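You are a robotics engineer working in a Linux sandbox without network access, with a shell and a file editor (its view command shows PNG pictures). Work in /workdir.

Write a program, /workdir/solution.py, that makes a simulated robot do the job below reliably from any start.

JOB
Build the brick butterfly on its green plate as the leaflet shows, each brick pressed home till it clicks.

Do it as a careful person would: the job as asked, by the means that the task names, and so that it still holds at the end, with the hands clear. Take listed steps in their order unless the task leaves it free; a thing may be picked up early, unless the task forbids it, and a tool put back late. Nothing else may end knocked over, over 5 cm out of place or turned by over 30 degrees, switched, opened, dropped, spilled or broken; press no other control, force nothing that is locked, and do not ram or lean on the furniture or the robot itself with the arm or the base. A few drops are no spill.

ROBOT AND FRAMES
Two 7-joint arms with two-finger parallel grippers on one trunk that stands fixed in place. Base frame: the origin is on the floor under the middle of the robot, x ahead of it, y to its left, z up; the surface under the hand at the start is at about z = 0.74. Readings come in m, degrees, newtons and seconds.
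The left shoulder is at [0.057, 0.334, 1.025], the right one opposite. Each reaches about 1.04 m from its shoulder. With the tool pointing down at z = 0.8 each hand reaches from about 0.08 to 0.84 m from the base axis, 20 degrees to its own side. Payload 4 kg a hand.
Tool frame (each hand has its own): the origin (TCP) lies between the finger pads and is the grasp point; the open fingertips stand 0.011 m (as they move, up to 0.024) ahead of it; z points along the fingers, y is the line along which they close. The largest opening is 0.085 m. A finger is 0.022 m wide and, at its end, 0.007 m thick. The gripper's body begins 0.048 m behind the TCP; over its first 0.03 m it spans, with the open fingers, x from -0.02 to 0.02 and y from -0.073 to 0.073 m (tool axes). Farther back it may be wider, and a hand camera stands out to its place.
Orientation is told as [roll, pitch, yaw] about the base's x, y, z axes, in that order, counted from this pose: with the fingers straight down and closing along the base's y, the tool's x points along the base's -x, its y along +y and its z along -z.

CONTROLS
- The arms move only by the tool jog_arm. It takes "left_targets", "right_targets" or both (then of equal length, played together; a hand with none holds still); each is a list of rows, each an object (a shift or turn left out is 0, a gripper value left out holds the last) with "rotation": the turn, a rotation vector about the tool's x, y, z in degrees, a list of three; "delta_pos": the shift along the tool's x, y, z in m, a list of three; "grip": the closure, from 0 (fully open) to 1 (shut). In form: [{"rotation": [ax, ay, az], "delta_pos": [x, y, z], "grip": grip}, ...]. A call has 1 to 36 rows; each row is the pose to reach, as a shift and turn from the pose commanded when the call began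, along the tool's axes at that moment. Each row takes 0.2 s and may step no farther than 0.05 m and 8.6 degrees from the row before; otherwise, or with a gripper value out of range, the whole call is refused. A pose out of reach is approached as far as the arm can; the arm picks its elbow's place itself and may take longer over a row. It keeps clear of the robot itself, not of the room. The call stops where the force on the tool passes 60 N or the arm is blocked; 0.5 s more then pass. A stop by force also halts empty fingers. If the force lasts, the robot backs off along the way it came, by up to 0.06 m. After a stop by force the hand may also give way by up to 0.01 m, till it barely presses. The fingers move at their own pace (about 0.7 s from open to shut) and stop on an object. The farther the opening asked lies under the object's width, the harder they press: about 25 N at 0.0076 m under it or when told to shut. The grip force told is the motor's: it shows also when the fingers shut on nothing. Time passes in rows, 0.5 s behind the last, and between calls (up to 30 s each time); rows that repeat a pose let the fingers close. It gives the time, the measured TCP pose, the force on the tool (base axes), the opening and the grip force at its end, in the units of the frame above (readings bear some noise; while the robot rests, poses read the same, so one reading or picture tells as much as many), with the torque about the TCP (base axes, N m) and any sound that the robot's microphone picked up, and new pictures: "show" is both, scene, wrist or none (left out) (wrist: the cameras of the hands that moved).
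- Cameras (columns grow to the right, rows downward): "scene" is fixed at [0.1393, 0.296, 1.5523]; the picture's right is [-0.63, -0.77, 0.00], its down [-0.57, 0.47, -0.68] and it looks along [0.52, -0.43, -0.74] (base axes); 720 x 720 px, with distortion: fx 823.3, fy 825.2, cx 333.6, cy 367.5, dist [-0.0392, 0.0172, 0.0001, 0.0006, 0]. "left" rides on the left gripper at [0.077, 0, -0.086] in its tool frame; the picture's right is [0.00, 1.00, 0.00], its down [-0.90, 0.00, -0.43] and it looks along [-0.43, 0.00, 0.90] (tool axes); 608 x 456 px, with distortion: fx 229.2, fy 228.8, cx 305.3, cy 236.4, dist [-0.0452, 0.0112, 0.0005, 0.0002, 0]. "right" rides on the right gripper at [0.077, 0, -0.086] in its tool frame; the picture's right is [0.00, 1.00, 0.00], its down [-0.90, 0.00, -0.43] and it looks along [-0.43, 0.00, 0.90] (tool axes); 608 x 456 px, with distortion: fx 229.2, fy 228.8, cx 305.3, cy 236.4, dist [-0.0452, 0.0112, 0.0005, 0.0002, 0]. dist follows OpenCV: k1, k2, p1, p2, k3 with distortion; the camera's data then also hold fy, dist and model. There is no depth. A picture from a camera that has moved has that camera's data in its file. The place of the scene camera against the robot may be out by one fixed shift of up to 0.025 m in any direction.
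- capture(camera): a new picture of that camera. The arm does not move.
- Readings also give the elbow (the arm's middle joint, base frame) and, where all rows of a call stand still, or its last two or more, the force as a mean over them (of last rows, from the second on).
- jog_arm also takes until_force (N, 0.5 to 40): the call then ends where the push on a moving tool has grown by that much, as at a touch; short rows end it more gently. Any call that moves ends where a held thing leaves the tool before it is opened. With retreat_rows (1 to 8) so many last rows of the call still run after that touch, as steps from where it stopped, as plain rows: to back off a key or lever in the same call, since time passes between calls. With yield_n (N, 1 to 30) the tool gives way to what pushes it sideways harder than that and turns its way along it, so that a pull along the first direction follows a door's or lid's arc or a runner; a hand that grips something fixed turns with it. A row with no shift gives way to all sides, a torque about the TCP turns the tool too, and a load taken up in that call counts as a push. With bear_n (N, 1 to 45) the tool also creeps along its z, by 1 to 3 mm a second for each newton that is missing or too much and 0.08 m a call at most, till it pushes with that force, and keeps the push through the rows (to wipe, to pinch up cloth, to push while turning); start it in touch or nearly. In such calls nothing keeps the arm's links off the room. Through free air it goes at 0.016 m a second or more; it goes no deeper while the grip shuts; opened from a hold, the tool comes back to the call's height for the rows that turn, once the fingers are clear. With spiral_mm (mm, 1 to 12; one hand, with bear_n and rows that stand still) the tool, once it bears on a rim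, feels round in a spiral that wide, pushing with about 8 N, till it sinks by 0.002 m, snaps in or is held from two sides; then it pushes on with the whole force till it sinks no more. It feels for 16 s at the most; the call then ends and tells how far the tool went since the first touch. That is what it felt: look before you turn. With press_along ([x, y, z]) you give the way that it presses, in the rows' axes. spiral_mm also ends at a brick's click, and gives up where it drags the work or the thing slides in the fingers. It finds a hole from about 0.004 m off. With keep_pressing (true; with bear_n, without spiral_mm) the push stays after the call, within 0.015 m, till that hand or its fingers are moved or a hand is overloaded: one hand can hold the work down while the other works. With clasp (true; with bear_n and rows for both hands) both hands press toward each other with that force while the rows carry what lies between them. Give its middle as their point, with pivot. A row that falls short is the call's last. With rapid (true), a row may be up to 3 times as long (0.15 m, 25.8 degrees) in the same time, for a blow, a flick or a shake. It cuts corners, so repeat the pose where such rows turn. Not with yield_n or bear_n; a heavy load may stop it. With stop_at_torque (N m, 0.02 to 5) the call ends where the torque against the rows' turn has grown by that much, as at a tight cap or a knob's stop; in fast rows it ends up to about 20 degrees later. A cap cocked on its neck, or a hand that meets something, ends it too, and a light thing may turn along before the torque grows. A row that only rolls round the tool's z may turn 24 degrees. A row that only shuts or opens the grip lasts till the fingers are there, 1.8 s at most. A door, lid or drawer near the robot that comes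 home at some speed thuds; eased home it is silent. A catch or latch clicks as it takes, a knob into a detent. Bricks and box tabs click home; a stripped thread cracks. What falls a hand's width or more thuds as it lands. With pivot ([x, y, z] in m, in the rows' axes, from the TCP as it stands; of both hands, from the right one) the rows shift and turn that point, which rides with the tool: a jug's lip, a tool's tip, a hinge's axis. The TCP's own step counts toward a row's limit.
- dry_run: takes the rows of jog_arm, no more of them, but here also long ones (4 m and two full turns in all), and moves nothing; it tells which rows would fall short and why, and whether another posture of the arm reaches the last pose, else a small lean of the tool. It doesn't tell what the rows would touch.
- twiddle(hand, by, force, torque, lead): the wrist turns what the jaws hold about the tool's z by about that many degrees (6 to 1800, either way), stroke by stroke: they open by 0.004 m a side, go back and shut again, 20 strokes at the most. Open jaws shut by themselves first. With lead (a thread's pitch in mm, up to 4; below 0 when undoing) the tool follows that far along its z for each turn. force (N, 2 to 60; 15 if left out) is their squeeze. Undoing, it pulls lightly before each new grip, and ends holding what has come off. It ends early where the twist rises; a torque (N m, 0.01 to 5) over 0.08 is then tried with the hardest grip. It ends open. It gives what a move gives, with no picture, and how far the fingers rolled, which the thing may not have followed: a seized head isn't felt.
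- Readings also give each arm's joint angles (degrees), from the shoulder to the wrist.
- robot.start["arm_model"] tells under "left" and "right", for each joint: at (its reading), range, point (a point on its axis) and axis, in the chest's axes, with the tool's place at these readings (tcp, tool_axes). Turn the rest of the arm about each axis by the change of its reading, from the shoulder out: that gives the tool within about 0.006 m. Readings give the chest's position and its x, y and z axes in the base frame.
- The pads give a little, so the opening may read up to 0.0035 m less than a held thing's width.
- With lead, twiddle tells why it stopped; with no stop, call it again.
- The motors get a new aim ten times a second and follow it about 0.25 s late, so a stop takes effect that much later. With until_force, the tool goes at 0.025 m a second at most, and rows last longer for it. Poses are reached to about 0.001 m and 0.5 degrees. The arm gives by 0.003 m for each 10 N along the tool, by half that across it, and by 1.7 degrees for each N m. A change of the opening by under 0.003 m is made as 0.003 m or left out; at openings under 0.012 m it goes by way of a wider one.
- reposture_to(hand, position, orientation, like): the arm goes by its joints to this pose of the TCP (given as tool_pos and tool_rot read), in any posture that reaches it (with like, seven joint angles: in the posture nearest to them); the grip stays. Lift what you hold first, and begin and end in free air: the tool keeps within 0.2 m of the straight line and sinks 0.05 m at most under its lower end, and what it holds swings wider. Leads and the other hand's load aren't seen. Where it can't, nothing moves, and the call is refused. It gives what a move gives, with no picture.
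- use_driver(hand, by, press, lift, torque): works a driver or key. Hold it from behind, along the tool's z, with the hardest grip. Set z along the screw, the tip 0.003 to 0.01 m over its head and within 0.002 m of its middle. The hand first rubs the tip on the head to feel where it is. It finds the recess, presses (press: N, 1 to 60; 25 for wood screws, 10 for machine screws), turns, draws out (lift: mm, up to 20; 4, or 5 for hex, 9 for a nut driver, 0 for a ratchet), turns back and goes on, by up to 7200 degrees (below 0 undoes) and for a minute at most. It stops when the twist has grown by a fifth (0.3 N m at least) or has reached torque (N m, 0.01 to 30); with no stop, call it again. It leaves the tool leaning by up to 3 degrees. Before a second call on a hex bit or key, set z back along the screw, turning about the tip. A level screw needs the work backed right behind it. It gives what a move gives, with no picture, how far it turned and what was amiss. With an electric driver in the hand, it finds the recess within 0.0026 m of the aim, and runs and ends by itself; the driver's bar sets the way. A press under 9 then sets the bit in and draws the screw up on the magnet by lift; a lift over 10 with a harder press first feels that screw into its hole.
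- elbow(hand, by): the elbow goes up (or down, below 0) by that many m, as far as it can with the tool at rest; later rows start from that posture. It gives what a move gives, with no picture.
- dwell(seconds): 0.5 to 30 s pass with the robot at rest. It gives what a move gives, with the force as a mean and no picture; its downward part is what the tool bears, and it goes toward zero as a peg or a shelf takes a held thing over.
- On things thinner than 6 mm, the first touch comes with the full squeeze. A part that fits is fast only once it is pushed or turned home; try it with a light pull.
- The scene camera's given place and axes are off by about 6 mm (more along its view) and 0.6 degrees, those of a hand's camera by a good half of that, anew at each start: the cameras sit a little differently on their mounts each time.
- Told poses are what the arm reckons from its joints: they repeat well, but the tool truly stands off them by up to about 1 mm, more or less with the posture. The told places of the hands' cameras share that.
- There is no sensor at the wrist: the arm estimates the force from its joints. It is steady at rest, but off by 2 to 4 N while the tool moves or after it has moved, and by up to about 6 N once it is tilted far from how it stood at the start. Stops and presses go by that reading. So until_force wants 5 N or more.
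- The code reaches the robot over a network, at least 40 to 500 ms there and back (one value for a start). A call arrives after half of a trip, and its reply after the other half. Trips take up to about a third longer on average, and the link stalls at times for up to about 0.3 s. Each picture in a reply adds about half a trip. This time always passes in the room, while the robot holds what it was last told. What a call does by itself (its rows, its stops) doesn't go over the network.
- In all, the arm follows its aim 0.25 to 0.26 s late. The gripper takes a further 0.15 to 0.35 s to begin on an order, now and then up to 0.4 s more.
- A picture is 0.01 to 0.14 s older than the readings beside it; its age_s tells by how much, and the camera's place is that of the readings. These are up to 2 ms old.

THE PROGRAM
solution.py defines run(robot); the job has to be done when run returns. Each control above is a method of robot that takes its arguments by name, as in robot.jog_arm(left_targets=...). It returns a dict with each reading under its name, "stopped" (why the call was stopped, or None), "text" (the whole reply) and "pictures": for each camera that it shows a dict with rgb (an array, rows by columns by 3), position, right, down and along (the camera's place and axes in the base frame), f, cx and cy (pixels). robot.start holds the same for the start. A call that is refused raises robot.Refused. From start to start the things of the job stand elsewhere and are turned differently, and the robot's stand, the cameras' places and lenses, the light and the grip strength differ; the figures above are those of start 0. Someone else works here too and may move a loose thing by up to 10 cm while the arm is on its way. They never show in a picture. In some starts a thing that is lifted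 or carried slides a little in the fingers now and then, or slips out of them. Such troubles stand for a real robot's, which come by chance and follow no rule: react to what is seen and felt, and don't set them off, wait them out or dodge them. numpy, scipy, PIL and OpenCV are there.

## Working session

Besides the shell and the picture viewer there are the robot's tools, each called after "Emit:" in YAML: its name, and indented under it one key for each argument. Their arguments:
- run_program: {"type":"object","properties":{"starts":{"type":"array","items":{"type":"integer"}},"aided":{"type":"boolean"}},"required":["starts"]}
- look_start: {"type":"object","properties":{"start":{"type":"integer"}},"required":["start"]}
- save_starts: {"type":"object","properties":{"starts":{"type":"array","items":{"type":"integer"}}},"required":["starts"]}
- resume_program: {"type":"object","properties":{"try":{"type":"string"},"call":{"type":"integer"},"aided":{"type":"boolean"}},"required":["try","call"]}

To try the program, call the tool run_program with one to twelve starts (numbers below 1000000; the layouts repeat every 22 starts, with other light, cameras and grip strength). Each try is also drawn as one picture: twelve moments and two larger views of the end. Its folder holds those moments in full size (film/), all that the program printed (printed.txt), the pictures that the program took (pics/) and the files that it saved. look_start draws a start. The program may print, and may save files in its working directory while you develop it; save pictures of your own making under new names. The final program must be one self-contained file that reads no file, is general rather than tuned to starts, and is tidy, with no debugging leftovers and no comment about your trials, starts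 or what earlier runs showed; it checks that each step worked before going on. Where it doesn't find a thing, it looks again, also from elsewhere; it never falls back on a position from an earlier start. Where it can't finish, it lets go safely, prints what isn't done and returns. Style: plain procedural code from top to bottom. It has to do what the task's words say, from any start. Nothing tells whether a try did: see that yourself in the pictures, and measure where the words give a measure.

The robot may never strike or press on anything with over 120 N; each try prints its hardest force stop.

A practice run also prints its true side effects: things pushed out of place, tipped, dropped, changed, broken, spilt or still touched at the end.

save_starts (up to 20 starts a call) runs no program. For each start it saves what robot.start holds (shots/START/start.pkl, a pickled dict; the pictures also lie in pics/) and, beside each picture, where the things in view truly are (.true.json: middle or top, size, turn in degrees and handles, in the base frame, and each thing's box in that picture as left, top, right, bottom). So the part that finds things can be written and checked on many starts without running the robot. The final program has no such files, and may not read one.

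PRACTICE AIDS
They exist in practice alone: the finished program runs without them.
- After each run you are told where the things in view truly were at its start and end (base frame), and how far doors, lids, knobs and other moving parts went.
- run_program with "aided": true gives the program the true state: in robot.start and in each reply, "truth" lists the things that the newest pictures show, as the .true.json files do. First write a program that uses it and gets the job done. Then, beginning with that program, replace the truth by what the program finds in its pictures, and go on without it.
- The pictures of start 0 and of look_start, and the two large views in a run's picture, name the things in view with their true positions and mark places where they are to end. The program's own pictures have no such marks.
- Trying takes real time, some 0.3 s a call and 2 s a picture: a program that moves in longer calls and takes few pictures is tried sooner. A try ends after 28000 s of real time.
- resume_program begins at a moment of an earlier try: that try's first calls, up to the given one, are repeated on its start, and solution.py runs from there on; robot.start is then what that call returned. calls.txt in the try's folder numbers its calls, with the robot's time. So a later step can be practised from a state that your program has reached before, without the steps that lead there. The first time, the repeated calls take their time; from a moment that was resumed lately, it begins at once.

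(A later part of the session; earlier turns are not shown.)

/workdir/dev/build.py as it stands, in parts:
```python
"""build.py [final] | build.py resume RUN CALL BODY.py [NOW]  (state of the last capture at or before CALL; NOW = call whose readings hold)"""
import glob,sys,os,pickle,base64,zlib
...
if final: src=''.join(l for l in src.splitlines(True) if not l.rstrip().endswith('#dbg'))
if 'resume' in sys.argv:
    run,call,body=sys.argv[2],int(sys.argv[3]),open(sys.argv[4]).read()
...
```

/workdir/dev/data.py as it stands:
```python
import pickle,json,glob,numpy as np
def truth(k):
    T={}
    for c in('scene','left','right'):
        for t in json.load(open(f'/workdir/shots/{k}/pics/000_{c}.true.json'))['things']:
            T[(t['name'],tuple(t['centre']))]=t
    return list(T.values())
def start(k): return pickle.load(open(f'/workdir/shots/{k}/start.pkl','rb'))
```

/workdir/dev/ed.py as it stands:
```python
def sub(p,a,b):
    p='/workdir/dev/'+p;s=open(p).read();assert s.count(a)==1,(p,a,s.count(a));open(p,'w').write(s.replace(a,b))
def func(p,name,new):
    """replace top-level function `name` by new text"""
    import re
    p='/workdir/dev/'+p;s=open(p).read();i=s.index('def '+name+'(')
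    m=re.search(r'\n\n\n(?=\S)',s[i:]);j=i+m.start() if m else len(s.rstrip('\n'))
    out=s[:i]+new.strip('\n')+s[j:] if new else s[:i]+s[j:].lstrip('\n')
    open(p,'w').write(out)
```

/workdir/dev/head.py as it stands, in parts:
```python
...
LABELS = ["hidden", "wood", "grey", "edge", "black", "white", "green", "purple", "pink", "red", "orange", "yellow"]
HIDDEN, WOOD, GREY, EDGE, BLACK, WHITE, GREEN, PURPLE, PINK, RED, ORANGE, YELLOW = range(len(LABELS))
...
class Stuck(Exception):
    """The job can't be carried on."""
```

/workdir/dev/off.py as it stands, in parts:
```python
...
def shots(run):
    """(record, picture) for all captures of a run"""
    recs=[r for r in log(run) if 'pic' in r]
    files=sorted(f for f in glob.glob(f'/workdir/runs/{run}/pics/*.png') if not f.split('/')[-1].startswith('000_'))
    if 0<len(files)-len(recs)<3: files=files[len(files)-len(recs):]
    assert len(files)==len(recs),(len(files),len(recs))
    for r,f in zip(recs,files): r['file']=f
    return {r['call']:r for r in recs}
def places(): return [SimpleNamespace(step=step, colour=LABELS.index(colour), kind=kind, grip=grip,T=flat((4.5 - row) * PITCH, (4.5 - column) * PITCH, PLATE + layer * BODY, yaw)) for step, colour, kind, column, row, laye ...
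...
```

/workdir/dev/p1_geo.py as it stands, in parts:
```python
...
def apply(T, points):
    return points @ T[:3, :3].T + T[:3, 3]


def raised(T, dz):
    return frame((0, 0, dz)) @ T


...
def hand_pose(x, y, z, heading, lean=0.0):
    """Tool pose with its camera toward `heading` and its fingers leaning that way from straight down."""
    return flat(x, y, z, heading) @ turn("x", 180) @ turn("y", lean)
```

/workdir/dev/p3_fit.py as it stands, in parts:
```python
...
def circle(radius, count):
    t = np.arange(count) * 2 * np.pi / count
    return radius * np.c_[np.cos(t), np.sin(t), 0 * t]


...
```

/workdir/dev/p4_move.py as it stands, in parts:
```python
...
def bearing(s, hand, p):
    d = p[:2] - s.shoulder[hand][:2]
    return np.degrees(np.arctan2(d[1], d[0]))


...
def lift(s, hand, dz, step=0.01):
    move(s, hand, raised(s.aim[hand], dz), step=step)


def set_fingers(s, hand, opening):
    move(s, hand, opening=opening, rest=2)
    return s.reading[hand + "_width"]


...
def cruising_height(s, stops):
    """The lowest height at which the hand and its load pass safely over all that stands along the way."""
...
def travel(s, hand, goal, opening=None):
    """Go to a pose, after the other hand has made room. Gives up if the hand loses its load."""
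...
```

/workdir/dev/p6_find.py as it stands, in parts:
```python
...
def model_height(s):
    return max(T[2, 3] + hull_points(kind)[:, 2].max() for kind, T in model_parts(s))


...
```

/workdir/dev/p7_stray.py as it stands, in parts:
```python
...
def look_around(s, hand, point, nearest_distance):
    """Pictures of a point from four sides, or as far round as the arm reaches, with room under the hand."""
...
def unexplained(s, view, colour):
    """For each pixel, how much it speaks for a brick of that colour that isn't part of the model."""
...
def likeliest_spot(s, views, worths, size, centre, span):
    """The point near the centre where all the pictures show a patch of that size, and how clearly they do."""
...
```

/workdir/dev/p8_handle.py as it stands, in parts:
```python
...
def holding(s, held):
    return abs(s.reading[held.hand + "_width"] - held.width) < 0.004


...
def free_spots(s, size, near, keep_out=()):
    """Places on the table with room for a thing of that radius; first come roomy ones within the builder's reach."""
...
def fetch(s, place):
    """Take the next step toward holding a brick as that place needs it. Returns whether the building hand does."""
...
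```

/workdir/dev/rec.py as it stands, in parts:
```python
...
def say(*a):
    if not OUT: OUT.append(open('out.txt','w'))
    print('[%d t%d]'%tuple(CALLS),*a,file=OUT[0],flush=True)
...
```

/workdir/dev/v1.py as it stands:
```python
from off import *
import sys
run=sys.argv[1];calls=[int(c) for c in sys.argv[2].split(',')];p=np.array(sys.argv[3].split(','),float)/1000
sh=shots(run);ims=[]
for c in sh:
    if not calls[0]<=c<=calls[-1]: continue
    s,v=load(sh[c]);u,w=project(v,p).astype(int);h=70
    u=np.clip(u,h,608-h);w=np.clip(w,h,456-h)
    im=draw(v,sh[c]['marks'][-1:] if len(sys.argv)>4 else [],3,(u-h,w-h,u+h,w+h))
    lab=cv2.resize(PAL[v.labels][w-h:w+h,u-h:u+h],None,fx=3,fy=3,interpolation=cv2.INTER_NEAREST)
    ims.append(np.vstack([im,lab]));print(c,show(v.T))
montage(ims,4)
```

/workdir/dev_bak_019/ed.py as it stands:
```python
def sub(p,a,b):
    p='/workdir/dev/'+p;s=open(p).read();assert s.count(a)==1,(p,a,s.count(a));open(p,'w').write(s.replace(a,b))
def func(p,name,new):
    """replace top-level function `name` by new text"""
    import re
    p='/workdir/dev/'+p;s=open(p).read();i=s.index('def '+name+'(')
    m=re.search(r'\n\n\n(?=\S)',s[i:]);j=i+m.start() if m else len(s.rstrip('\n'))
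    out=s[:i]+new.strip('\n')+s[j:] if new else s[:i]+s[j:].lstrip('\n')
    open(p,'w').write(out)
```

View /workdir/v/a.png

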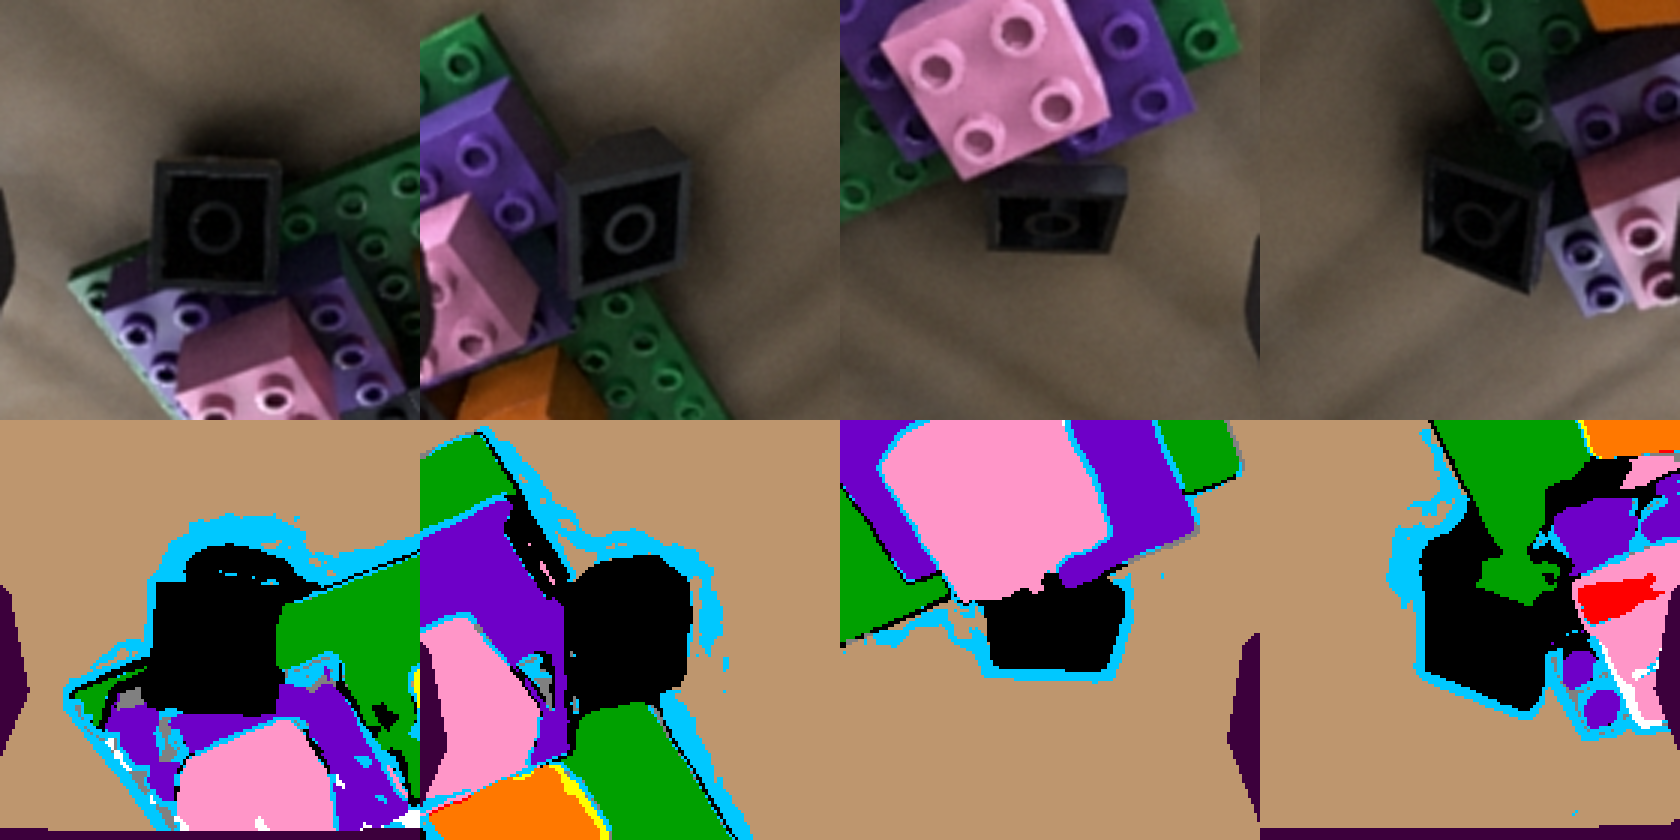

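```bash
cd /workdir/dev
python - <<'E'
from off import *
sh=shots('020_start29')
t=sh[280]['truth'];t=t['things'] if isinstance(t,dict) else t
for k in t:
    if k.get('tilt',0)>3 or 'plate' in k['name']: print(k)
E
grep -h "left the tool" ../runs/0{1,2}*/out.txt | cut -c1-170
```

```text
{'name': 'green base plate', 'centre': [0.672, -0.213, 0.745], 'size': [0.16, 0.16, 0.011], 'yaw': 87.0, 'tilt': 0, 'foot_top_z': [0.74, 0.751]}
{'name': 'purple two-by-three brick', 'centre': [0.652, -0.121, 0.758], 'size': [0.048, 0.032, 0.023], 'yaw': -126.0, 'tilt': 14, 'foot_top_z': [0.74, 0.777]}
[191 t422]     ! right stopped in row 8 (right hand): the held thing left the tool; the commanded pose is now the measured one off 54.9
[105 t247]     ! right stopped in row 11 (right hand): the held thing left the tool; the commanded pose is now the measured one off 0.4
[465 t1035]     ! right stopped in row 6 (right hand): the held thing left the tool; the commanded pose is now the measured one off 32.2
[425 t789]     ! right stopped in row 12 (right hand): the held thing left the tool; the commanded pose is now the measured one off 90.0
[251 t572]     ! right stopped in row 9 (right hand): the held thing left the tool; the commanded pose is now the measured one off 26.5
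```

```bash
cd /workdir/dev; python - <<'E'
from ed import *
sub('build.py',"if 'resume' in sys.argv:","if 'with' in sys.argv: src+='\\n\\n'+open(sys.argv[sys.argv.index('with')+1]).read()\nif 'resume' in sys.argv:")
E
cat > b_data.py <<'E'
# practice rig: builds a few bricks, then lets the others fall and photographs how they lie
real_add=add_brick
def add_brick(s,place):
    rng=np.random.default_rng(int(s.shoulder['left'][2]*1e6+s.front*1e4+s.span[0]*1e5)%100000)
    if not hasattr(s,'K'): s.K=[2,6,9,12,12,15][rng.integers(6)]
    if len(s.built)<s.K: return real_add(s,place)
    hand=s.builder;n=0;done=[]
    rest=[s.places[k] for k in rng.permutation(range(s.K,20))]
    rest=sorted(rest,key=lambda p:-rng.random()-0.35*(p.colour==BLACK))
    for place in rest[:8]:
        s.stale=False
        for _ in range(5):
            if fetch(s,place): break
            s.stale=False
        if s.held is None: continue
        s.lost=None;brick=s.held.brick;on=n in(1,4,7);n+=1
        if on: p=apply(s.plate,np.r_[rng.uniform(-.075,.075,2),0])
        else:
            sp=free_spots(s,0.02,s.aim[hand][:2,3]);p=sp[rng.integers(min(len(sp),150))]
        lean=rng.choice([0,0,25]) if on else rng.choice([25,45,55])
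        G=hand_pose(p[0],p[1],0,bearing(s,hand,p)+rng.uniform(-40,40),lean)
        G=raised(G,cruising_height(s,[G,G]))
        travel(s,hand,G)
        if holding(s,s.held): set_fingers(s,hand,0.06)
        else: p=np.r_[s.aim[hand][:2,3],s.table]
        s.held=None;s.lost=brick;lift(s,hand,.03)
        views=look_around(s,hand,p,model_height(s)+0.09);c0=CALLS[0]
        worths=[unexplained(s,v,brick.colour) for v in views]
        if not views: continue
        spot,clear=likeliest_spot(s,views,worths,0.018 if brick.kind=='round' else 0.03,p,0.07)
        b=SimpleNamespace(colour=HIDDEN,kind=None,T=None,at=spot[:2],cells=(spot+circle(.02,12))[:,:2],top=spot[2]+.02,tipped=True);s.loose.append(b)
        views=look_around(s,hand,spot,0.065)
        say('SAMPLE',LABELS[brick.colour],brick.kind,'plate' if on else 'table',*(spot*1000).round().astype(int),'%.2f'%clear,*[v.rec['call'] for v in views])
    raise Stuck('data')
E
python build.py with b_data.py
```

```text
1612 lines
```

Emit:
run_program:
  starts: [1,2,4,5,7,8,10,12]
  aided: true

```text
start 1: the program ran to its end; ended at 1245 s after 602 calls; force stops 0; side effects: none; picture: runs/022_start1/film.png
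truly, at the start (base frame, m): green base plate middle [0.711, -0.193, 0.745], turned 87.0 degrees; black two-by-three brick middle [0.718, 0.258, 0.752], turned 165.0 degrees; black two-by-three brick middle [0.524, -0.116, 0.752], turned -127.0 degrees; purple two-by-three brick middle [0.735, -0.001, 0.752], turned -121.0 degrees; purple two-by-three brick middle [0.652, 0.24, 0.752], turned -85.0 degrees; orange two-by-two brick middle [0.534, -0.287, 0.752], turned -23.0 degrees; orange two-by-two brick middle [0.568, -0.533, 0.752], turned -22.0 degrees; purple two-by-three brick middle [0.652, -0.514, 0.752], turned -163.0 degrees; purple two-by-three brick middle [0.815, 0.052, 0.752], turned -71.0 degrees; orange two-by-two sloped brick middle [0.789, -0.32, 0.752], turned -178.0 degrees; orange two-by-two sloped brick middle [0.718, -0.071, 0.752], turned 145.0 degrees; pink two-by-two brick middle [0.705, -0.373, 0.752], turned -30.0 degrees; pink two-by-two brick middle [0.828, 0.126, 0.752], turned 58.0 degrees; black two-by-two sloped brick middle [0.689, -0.584, 0.752], turned -89.0 degrees; yellow two-by-two brick middle [0.625, -0.441, 0.752], turned 87.0 degrees; black two-by-two brick middle [0.54, -0.179, 0.752], turned -173.0 degrees
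truly, at the end (base frame, m): green base plate middle [0.672, -0.212, 0.745], turned 87.0 degrees; black two-by-three brick middle [0.648, -0.211, 0.758], turned 177.0 degrees; black two-by-three brick middle [0.696, -0.213, 0.758], turned 177.0 degrees; purple two-by-three brick middle [0.686, -0.253, 0.758], turned -93.0 degrees; purple two-by-three brick middle [0.723, -0.158, 0.758], turned -93.0 degrees; orange two-by-two brick middle [0.642, -0.178, 0.758], turned 87.0 degrees; orange two-by-two brick middle [0.639, -0.242, 0.758], turned 87.0 degrees; purple two-by-three brick middle [0.69, -0.173, 0.758], turned -93.0 degrees; purple two-by-three brick middle [0.717, -0.27, 0.758], turned -93.0 degrees; orange two-by-two sloped brick middle [0.754, -0.45, 0.752], turned 154.0 degrees; orange two-by-two sloped brick middle [0.642, -0.178, 0.777], turned 87.0 degrees; pink two-by-two brick middle [0.773, -0.532, 0.752], turned -61.0 degrees; pink two-by-two brick middle [0.589, -0.027, 0.752], turned 86.0 degrees; black two-by-two sloped brick middle [0.513, -0.225, 0.746], turned 155.0 degrees; yellow two-by-two brick middle [0.625, -0.441, 0.752], turned 87.0 degrees; black two-by-two brick middle [0.593, 0.049, 0.756], turned -60.0 degrees
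Not done: 11 bricks are still missing, because data.

start 2: the program ran to its end; ended at 1317 s after 620 calls; force stops 0; side effects: flutter on the floor; picture: runs/022_start2/film.png
truly, at the start (base frame, m): green base plate middle [0.702, -0.218, 0.745], turned 88.0 degrees; black two-by-three brick middle [0.684, 0.296, 0.752], turned -11.0 degrees; black two-by-three brick middle [0.593, -0.343, 0.752], turned -172.0 degrees; purple two-by-three brick middle [0.631, -0.081, 0.752], turned 115.0 degrees; purple two-by-three brick middle [0.826, 0.133, 0.752], turned 176.0 degrees; orange two-by-two brick middle [0.535, -0.298, 0.752], turned -179.0 degrees; orange two-by-two brick middle [0.699, -0.468, 0.752], turned -57.0 degrees; purple two-by-three brick middle [0.792, -0.466, 0.752], turned -93.0 degrees; purple two-by-three brick middle [0.622, 0.008, 0.752], turned -129.0 degrees; orange two-by-two sloped brick middle [0.57, -0.239, 0.752], turned 129.0 degrees; orange two-by-two sloped brick middle [0.519, 0.288, 0.752], turned 105.0 degrees; pink two-by-two brick middle [0.549, -0.416, 0.752], turned -111.0 degrees; pink two-by-two brick middle [0.55, -0.138, 0.752], turned 113.0 degrees; black two-by-two sloped brick middle [0.609, -0.503, 0.752], turned 175.0 degrees; yellow two-by-two brick middle [0.845, -0.333, 0.752], turned 65.0 degrees; black two-by-two brick middle [0.836, -0.135, 0.752], turned 57.0 degrees
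truly, at the end (base frame, m): green base plate middle [0.676, -0.215, 0.745], turned 89.0 degrees; black two-by-three brick middle [0.652, -0.215, 0.758], turned -1.0 degrees; black two-by-three brick middle [0.7, -0.215, 0.758], turned 179.0 degrees; purple two-by-three brick middle [0.692, -0.175, 0.758], turned -91.0 degrees; purple two-by-three brick middle [0.723, -0.272, 0.758], turned 89.0 degrees; orange two-by-two brick middle [0.644, -0.183, 0.758], turned -91.0 degrees; purple two-by-three brick middle [0.691, -0.255, 0.758], turned -91.0 degrees; orange two-by-two sloped brick middle [0.644, -0.183, 0.777], turned 89.0 degrees; orange two-by-two sloped brick middle [0.643, -0.247, 0.777], turned -91.0 degrees; pink two-by-two brick middle [0.708, -0.167, 0.777], turned -91.0 degrees; pink two-by-two brick middle [0.707, -0.263, 0.777], turned 89.0 degrees; black two-by-two sloped brick middle [0.711, -0.509, 0.746], turned -1.0 degrees; yellow two-by-two brick middle [0.663, -0.345, 0.752], turned 60.0 degrees; black two-by-two brick middle [0.63, -0.105, 0.756], turned 23.0 degrees; white round brick middle [0.606, -0.01, 0.752], turned -32.0 degrees; black two-by-two sloped brick middle [0.82, -0.219, 0.746], turned 82.0 degrees
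Not done: 8 bricks are still missing, because data.

start 4: the program ran to its end; ended at 897 s after 358 calls; force stops 0; side effects: none; picture: runs/022_start4/film.png
truly, at the start (base frame, m): green base plate middle [0.748, -0.302, 0.745], turned -35.0 degrees; black two-by-three brick middle [0.614, 0.045, 0.752], turned -18.0 degrees; black two-by-three brick middle [0.596, -0.257, 0.752], turned -3.0 degrees; purple two-by-three brick middle [0.58, 0.128, 0.752], turned 63.0 degrees; purple two-by-three brick middle [0.801, 0.12, 0.752], turned -117.0 degrees; orange two-by-two brick middle [0.716, -0.505, 0.752], turned 158.0 degrees; orange two-by-two brick middle [0.558, -0.31, 0.752], turned -9.0 degrees; purple two-by-three brick middle [0.571, -0.467, 0.752], turned -54.0 degrees; purple two-by-three brick middle [0.801, -0.117, 0.752], turned -128.0 degrees; orange two-by-two sloped brick middle [0.561, -0.381, 0.752], turned -121.0 degrees; orange two-by-two sloped brick middle [0.547, -0.186, 0.752], turned -87.0 degrees; pink two-by-two brick middle [0.563, -0.639, 0.752], turned 5.0 degrees; pink two-by-two brick middle [0.585, 0.203, 0.752], turned 109.0 degrees; black two-by-two sloped brick middle [0.637, -0.503, 0.752], turned 12.0 degrees; yellow two-by-two brick middle [0.791, -0.478, 0.752], turned -81.0 degrees; black two-by-two brick middle [0.727, -0.096, 0.752], turned 41.0 degrees
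truly, at the end (base frame, m): 
Not done: 18 bricks are still missing, because data.

start 5: the program ran to its end; ended at 1592 s after 773 calls; force stops 0; side effects: none; picture: runs/022_start5/film.png
truly, at the start (base frame, m): green base plate middle [0.759, -0.181, 0.745], turned 171.0 degrees; black two-by-three brick middle [0.706, 0.037, 0.752], turned -180.0 degrees; black two-by-three brick middle [0.832, -0.425, 0.752], turned 88.0 degrees; purple two-by-three brick middle [0.671, 0.179, 0.752], turned -79.0 degrees; purple two-by-three brick middle [0.737, 0.277, 0.752], turned -127.0 degrees; orange two-by-two brick middle [0.66, -0.673, 0.752], turned 109.0 degrees; orange two-by-two brick middle [0.788, -0.353, 0.752], turned -133.0 degrees; purple two-by-three brick middle [0.721, -0.582, 0.752], turned 97.0 degrees; purple two-by-three brick middle [0.561, 0.05, 0.752], turned 54.0 degrees; orange two-by-two sloped brick middle [0.64, -0.485, 0.752], turned -171.0 degrees; orange two-by-two sloped brick middle [0.686, -0.033, 0.752], turned 58.0 degrees; pink two-by-two brick middle [0.603, -0.327, 0.752], turned 90.0 degrees; pink two-by-two brick middle [0.609, 0.144, 0.752], turned -81.0 degrees; black two-by-two sloped brick middle [0.554, -0.227, 0.752], turned -177.0 degrees; yellow two-by-two brick middle [0.58, -0.165, 0.752], turned 113.0 degrees; black two-by-two brick middle [0.807, 0.08, 0.752], turned 35.0 degrees
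truly, at the end (base frame, m): green base plate middle [0.666, -0.205, 0.745], turned 174.0 degrees; black two-by-three brick middle [0.669, -0.181, 0.758], turned -96.0 degrees; black two-by-three brick middle [0.664, -0.228, 0.758], turned 83.0 degrees; purple two-by-three brick middle [0.616, -0.151, 0.758], turned -7.0 degrees; purple two-by-three brick middle [0.727, -0.163, 0.758], turned -6.0 degrees; orange two-by-two brick middle [0.631, -0.233, 0.758], turned 83.0 degrees; orange two-by-two brick middle [0.695, -0.24, 0.758], turned -96.0 degrees; purple two-by-three brick middle [0.708, -0.193, 0.758], turned 174.0 degrees; purple two-by-three brick middle [0.628, -0.184, 0.758], turned -6.0 degrees; orange two-by-two sloped brick middle [0.631, -0.233, 0.777], turned 173.0 degrees; orange two-by-two sloped brick middle [0.695, -0.24, 0.777], turned -6.0 degrees; pink two-by-two brick middle [0.622, -0.167, 0.777], turned 174.0 degrees; pink two-by-two brick middle [0.718, -0.178, 0.777], turned -6.0 degrees; black two-by-two sloped brick middle [0.705, -0.34, 0.752], turned 123.0 degrees; yellow two-by-two brick middle [0.625, -0.387, 0.752], turned -119.0 degrees; black two-by-two brick middle [0.524, -0.204, 0.752], turned -45.0 degrees
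Not done: 8 bricks are still missing, because data.

start 7: the program ran to its end; ended at 1563 s after 721 calls; force stops 0; side effects: flutter on the floor; picture: runs/022_start7/film.png
truly, at the start (base frame, m): green base plate middle [0.761, -0.176, 0.745], turned 86.0 degrees; black two-by-three brick middle [0.62, -0.106, 0.752], turned 159.0 degrees; black two-by-three brick middle [0.803, -0.404, 0.752], turned 100.0 degrees; purple two-by-three brick middle [0.846, 0.11, 0.752], turned -137.0 degrees; purple two-by-three brick middle [0.571, 0.028, 0.752], turned -103.0 degrees; orange two-by-two brick middle [0.658, -0.661, 0.752], turned 160.0 degrees; orange two-by-two brick middle [0.574, -0.601, 0.752], turned 20.0 degrees; purple two-by-three brick middle [0.675, -0.496, 0.752], turned -114.0 degrees; purple two-by-three brick middle [0.663, 0.089, 0.752], turned -31.0 degrees; orange two-by-two sloped brick middle [0.542, -0.231, 0.752], turned -41.0 degrees; orange two-by-two sloped brick middle [0.677, 0.246, 0.752], turned 32.0 degrees; pink two-by-two brick middle [0.611, -0.288, 0.752], turned 141.0 degrees; pink two-by-two brick middle [0.601, -0.223, 0.752], turned 127.0 degrees; black two-by-two sloped brick middle [0.543, -0.294, 0.752], turned -164.0 degrees; yellow two-by-two brick middle [0.605, -0.345, 0.752], turned -84.0 degrees; black two-by-two brick middle [0.574, 0.114, 0.752], turned -134.0 degrees
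truly, at the end (base frame, m): green base plate middle [0.674, -0.215, 0.745], turned 86.0 degrees; black two-by-three brick middle [0.698, -0.216, 0.758], turned 176.0 degrees; black two-by-three brick middle [0.65, -0.213, 0.758], turned 176.0 degrees; purple two-by-three brick middle [0.718, -0.274, 0.758], turned -94.0 degrees; purple two-by-three brick middle [0.693, -0.176, 0.758], turned -94.0 degrees; orange two-by-two brick middle [0.64, -0.245, 0.758], turned -94.0 degrees; orange two-by-two brick middle [0.644, -0.181, 0.758], turned 176.0 degrees; purple two-by-three brick middle [0.687, -0.256, 0.758], turned -94.0 degrees; purple two-by-three brick middle [0.726, -0.162, 0.758], turned -94.0 degrees; orange two-by-two sloped brick middle [0.644, -0.181, 0.777], turned 86.0 degrees; orange two-by-two sloped brick middle [0.64, -0.245, 0.777], turned -94.0 degrees; pink two-by-two brick middle [0.703, -0.265, 0.777], turned 176.0 degrees; pink two-by-two brick middle [0.709, -0.169, 0.777], turned 86.0 degrees; black two-by-two sloped brick middle [0.775, -0.48, 0.746], turned -165.0 degrees; yellow two-by-two brick middle [0.792, -0.185, 0.756], turned -144.0 degrees; black two-by-two brick middle [0.586, 0.056, 0.752], turned -151.0 degrees
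Not done: 8 bricks are still missing, because data.

start 8: the program ran to its end; ended at 1431 s after 630 calls; force stops 0; side effects: flutter on the floor; picture: runs/022_start8/film.png
truly, at the start (base frame, m): green base plate middle [0.743, -0.171, 0.745], turned 8.0 degrees; black two-by-three brick middle [0.641, 0.07, 0.752], turned -1.0 degrees; black two-by-three brick middle [0.73, -0.413, 0.752], turned -17.0 degrees; purple two-by-three brick middle [0.578, -0.079, 0.752], turned -56.0 degrees; purple two-by-three brick middle [0.746, 0.166, 0.752], turned -92.0 degrees; orange two-by-two brick middle [0.571, -0.313, 0.752], turned 2.0 degrees; orange two-by-two brick middle [0.669, -0.474, 0.752], turned 143.0 degrees; purple two-by-three brick middle [0.577, -0.383, 0.752], turned -94.0 degrees; purple two-by-three brick middle [0.543, 0.188, 0.752], turned 38.0 degrees; orange two-by-two sloped brick middle [0.687, -0.61, 0.752], turned -70.0 degrees; orange two-by-two sloped brick middle [0.537, 0.063, 0.752], turned -99.0 degrees; pink two-by-two brick middle [0.566, -0.468, 0.752], turned -124.0 degrees; pink two-by-two brick middle [0.739, -0.044, 0.752], turned 2.0 degrees; black two-by-two sloped brick middle [0.591, -0.53, 0.752], turned 30.0 degrees; yellow two-by-two brick middle [0.553, -0.223, 0.752], turned -128.0 degrees; black two-by-two brick middle [0.879, 0.019, 0.752], turned 174.0 degrees
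truly, at the end (base frame, m): green base plate middle [0.676, -0.189, 0.745], turned 8.0 degrees; black two-by-three brick middle [0.652, -0.193, 0.758], turned 8.0 degrees; purple two-by-three brick middle [0.697, -0.227, 0.758], turned 98.0 degrees; purple two-by-three brick middle [0.731, -0.238, 0.758], turned -82.0 degrees; orange two-by-two brick middle [0.64, -0.162, 0.758], turned 98.0 degrees; orange two-by-two brick middle [0.649, -0.226, 0.758], turned -82.0 degrees; purple two-by-three brick middle [0.686, -0.147, 0.758], turned 98.0 degrees; purple two-by-three brick middle [0.715, -0.127, 0.758], turned -82.0 degrees; orange two-by-two sloped brick middle [0.649, -0.226, 0.777], turned -82.0 degrees; orange two-by-two sloped brick middle [0.64, -0.162, 0.777], turned 98.0 degrees; pink two-by-two brick middle [0.701, -0.137, 0.777], turned -82.0 degrees; pink two-by-two brick middle [0.714, -0.232, 0.777], turned 8.0 degrees; black two-by-two sloped brick middle [0.644, -0.194, 0.777], turned -172.0 degrees; yellow two-by-two brick middle [0.676, -0.189, 0.777], turned -172.0 degrees; black two-by-two brick middle [0.708, -0.185, 0.777], turned -172.0 degrees; white round brick middle [0.674, -0.237, 0.758], turned -173.0 degrees
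Not done: 5 bricks are still missing, because data.

start 10: the program ran to its end; ended at 1744 s after 787 calls; force stops 0; side effects: flutter on the floor; picture: runs/022_start10/film.png
truly, at the start (base frame, m): green base plate middle [0.743, -0.084, 0.745], turned -106.0 degrees; black two-by-three brick middle [0.855, 0.069, 0.752], turned 24.0 degrees; black two-by-three brick middle [0.619, -0.271, 0.752], turned -95.0 degrees; purple two-by-three brick middle [0.556, 0.101, 0.752], turned 71.0 degrees; purple two-by-three brick middle [0.847, 0.208, 0.752], turned -15.0 degrees; orange two-by-two brick middle [0.68, -0.552, 0.752], turned -142.0 degrees; orange two-by-two brick middle [0.877, -0.269, 0.752], turned 0.0 degrees; purple two-by-three brick middle [0.774, -0.425, 0.752], turned 11.0 degrees; purple two-by-three brick middle [0.709, 0.094, 0.752], turned 68.0 degrees; orange two-by-two sloped brick middle [0.605, -0.072, 0.752], turned 175.0 degrees; orange two-by-two sloped brick middle [0.756, 0.302, 0.752], turned -71.0 degrees; pink two-by-two brick middle [0.682, -0.49, 0.752], turned -45.0 degrees; pink two-by-two brick middle [0.575, 0.194, 0.752], turned 80.0 degrees; black two-by-two sloped brick middle [0.522, -0.316, 0.752], turned 169.0 degrees; yellow two-by-two brick middle [0.711, -0.281, 0.752], turned -87.0 degrees; black two-by-two brick middle [0.655, 0.311, 0.752], turned 126.0 degrees
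truly, at the end (base frame, m): green base plate middle [0.614, -0.067, 0.745], turned -93.0 degrees; black two-by-three brick middle [0.638, -0.069, 0.758], turned -3.0 degrees; black two-by-three brick middle [0.59, -0.066, 0.758], turned 177.0 degrees; purple two-by-three brick middle [0.632, -0.028, 0.758], turned 87.0 degrees; orange two-by-two brick middle [0.584, -0.034, 0.758], turned -93.0 degrees; orange two-by-two brick middle [0.58, -0.097, 0.758], turned 87.0 degrees; purple two-by-three brick middle [0.627, -0.108, 0.758], turned 87.0 degrees; orange two-by-two sloped brick middle [0.584, -0.034, 0.777], turned 87.0 degrees; orange two-by-two sloped brick middle [0.58, -0.097, 0.778], turned -93.0 degrees; pink two-by-two brick middle [0.649, -0.021, 0.777], turned -3.0 degrees; black two-by-two brick middle [0.567, 0.042, 0.752], turned 88.0 degrees; white round brick middle [0.552, -0.037, 0.758], turned 101.0 degrees; white round brick middle [-0.058, -0.643, 0.009], turned 92.0 degrees; red round brick middle [0.582, 0.099, 0.752], turned -89.0 degrees; red round brick middle [0.567, -0.273, 0.748], turned -71.0 degrees
Not done: 8 bricks are still missing, because data.

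start 12: the program ran to its end; ended at 1214 s after 578 calls; force stops 0; side effects: none; picture: runs/022_start12/film.png
truly, at the start (base frame, m): green base plate middle [0.702, -0.341, 0.745], turned -168.0 degrees; black two-by-three brick middle [0.784, -0.103, 0.752], turned -110.0 degrees; black two-by-three brick middle [0.811, -0.62, 0.752], turned 53.0 degrees; purple two-by-three brick middle [0.55, -0.062, 0.752], turned -31.0 degrees; purple two-by-three brick middle [0.709, -0.05, 0.752], turned -27.0 degrees; orange two-by-two brick middle [0.893, -0.479, 0.752], turned -132.0 degrees; orange two-by-two brick middle [0.55, -0.321, 0.752], turned -131.0 degrees; purple two-by-three brick middle [0.59, -0.491, 0.752], turned -7.0 degrees; purple two-by-three brick middle [0.549, 0.027, 0.752], turned 80.0 degrees; orange two-by-two sloped brick middle [0.693, -0.48, 0.752], turned 63.0 degrees; orange two-by-two sloped brick middle [0.737, -0.177, 0.752], turned 109.0 degrees; pink two-by-two brick middle [0.702, -0.555, 0.752], turned -107.0 degrees; pink two-by-two brick middle [0.784, 0.067, 0.752], turned 34.0 degrees; black two-by-two sloped brick middle [0.578, -0.682, 0.752], turned -179.0 degrees; yellow two-by-two brick middle [0.536, -0.417, 0.752], turned 99.0 degrees; black two-by-two brick middle [0.687, 0.042, 0.752], turned -122.0 degrees
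truly, at the end (base frame, m): green base plate middle [0.705, -0.342, 0.745], turned -167.0 degrees; black two-by-three brick middle [0.682, -0.347, 0.758], turned 13.0 degrees; purple two-by-three brick middle [0.73, -0.377, 0.758], turned -77.0 degrees; orange two-by-two brick middle [0.681, -0.38, 0.758], turned -167.0 degrees; orange two-by-two brick middle [0.666, -0.318, 0.758], turned -167.0 degrees; purple two-by-three brick middle [0.711, -0.299, 0.758], turned -77.0 degrees; purple two-by-three brick middle [0.739, -0.276, 0.758], turned 103.0 degrees; orange two-by-two sloped brick middle [0.666, -0.318, 0.777], turned 103.0 degrees; orange two-by-two sloped brick middle [0.681, -0.381, 0.777], turned -77.0 degrees; pink two-by-two brick middle [0.725, -0.288, 0.777], turned -77.0 degrees; pink two-by-two brick middle [0.747, -0.381, 0.777], turned 13.0 degrees; black two-by-two sloped brick middle [0.634, -0.756, 0.746], turned -160.0 degrees; yellow two-by-two brick middle [0.705, -0.342, 0.777], turned 103.0 degrees; black two-by-two brick middle [0.736, -0.335, 0.777], turned -167.0 degrees; white round brick middle [0.626, -0.49, 0.748], turned 158.0 degrees; white round brick middle [0.552, -0.026, 0.748], turned 84.0 degrees
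Not done: 5 bricks are still missing, because data.
```

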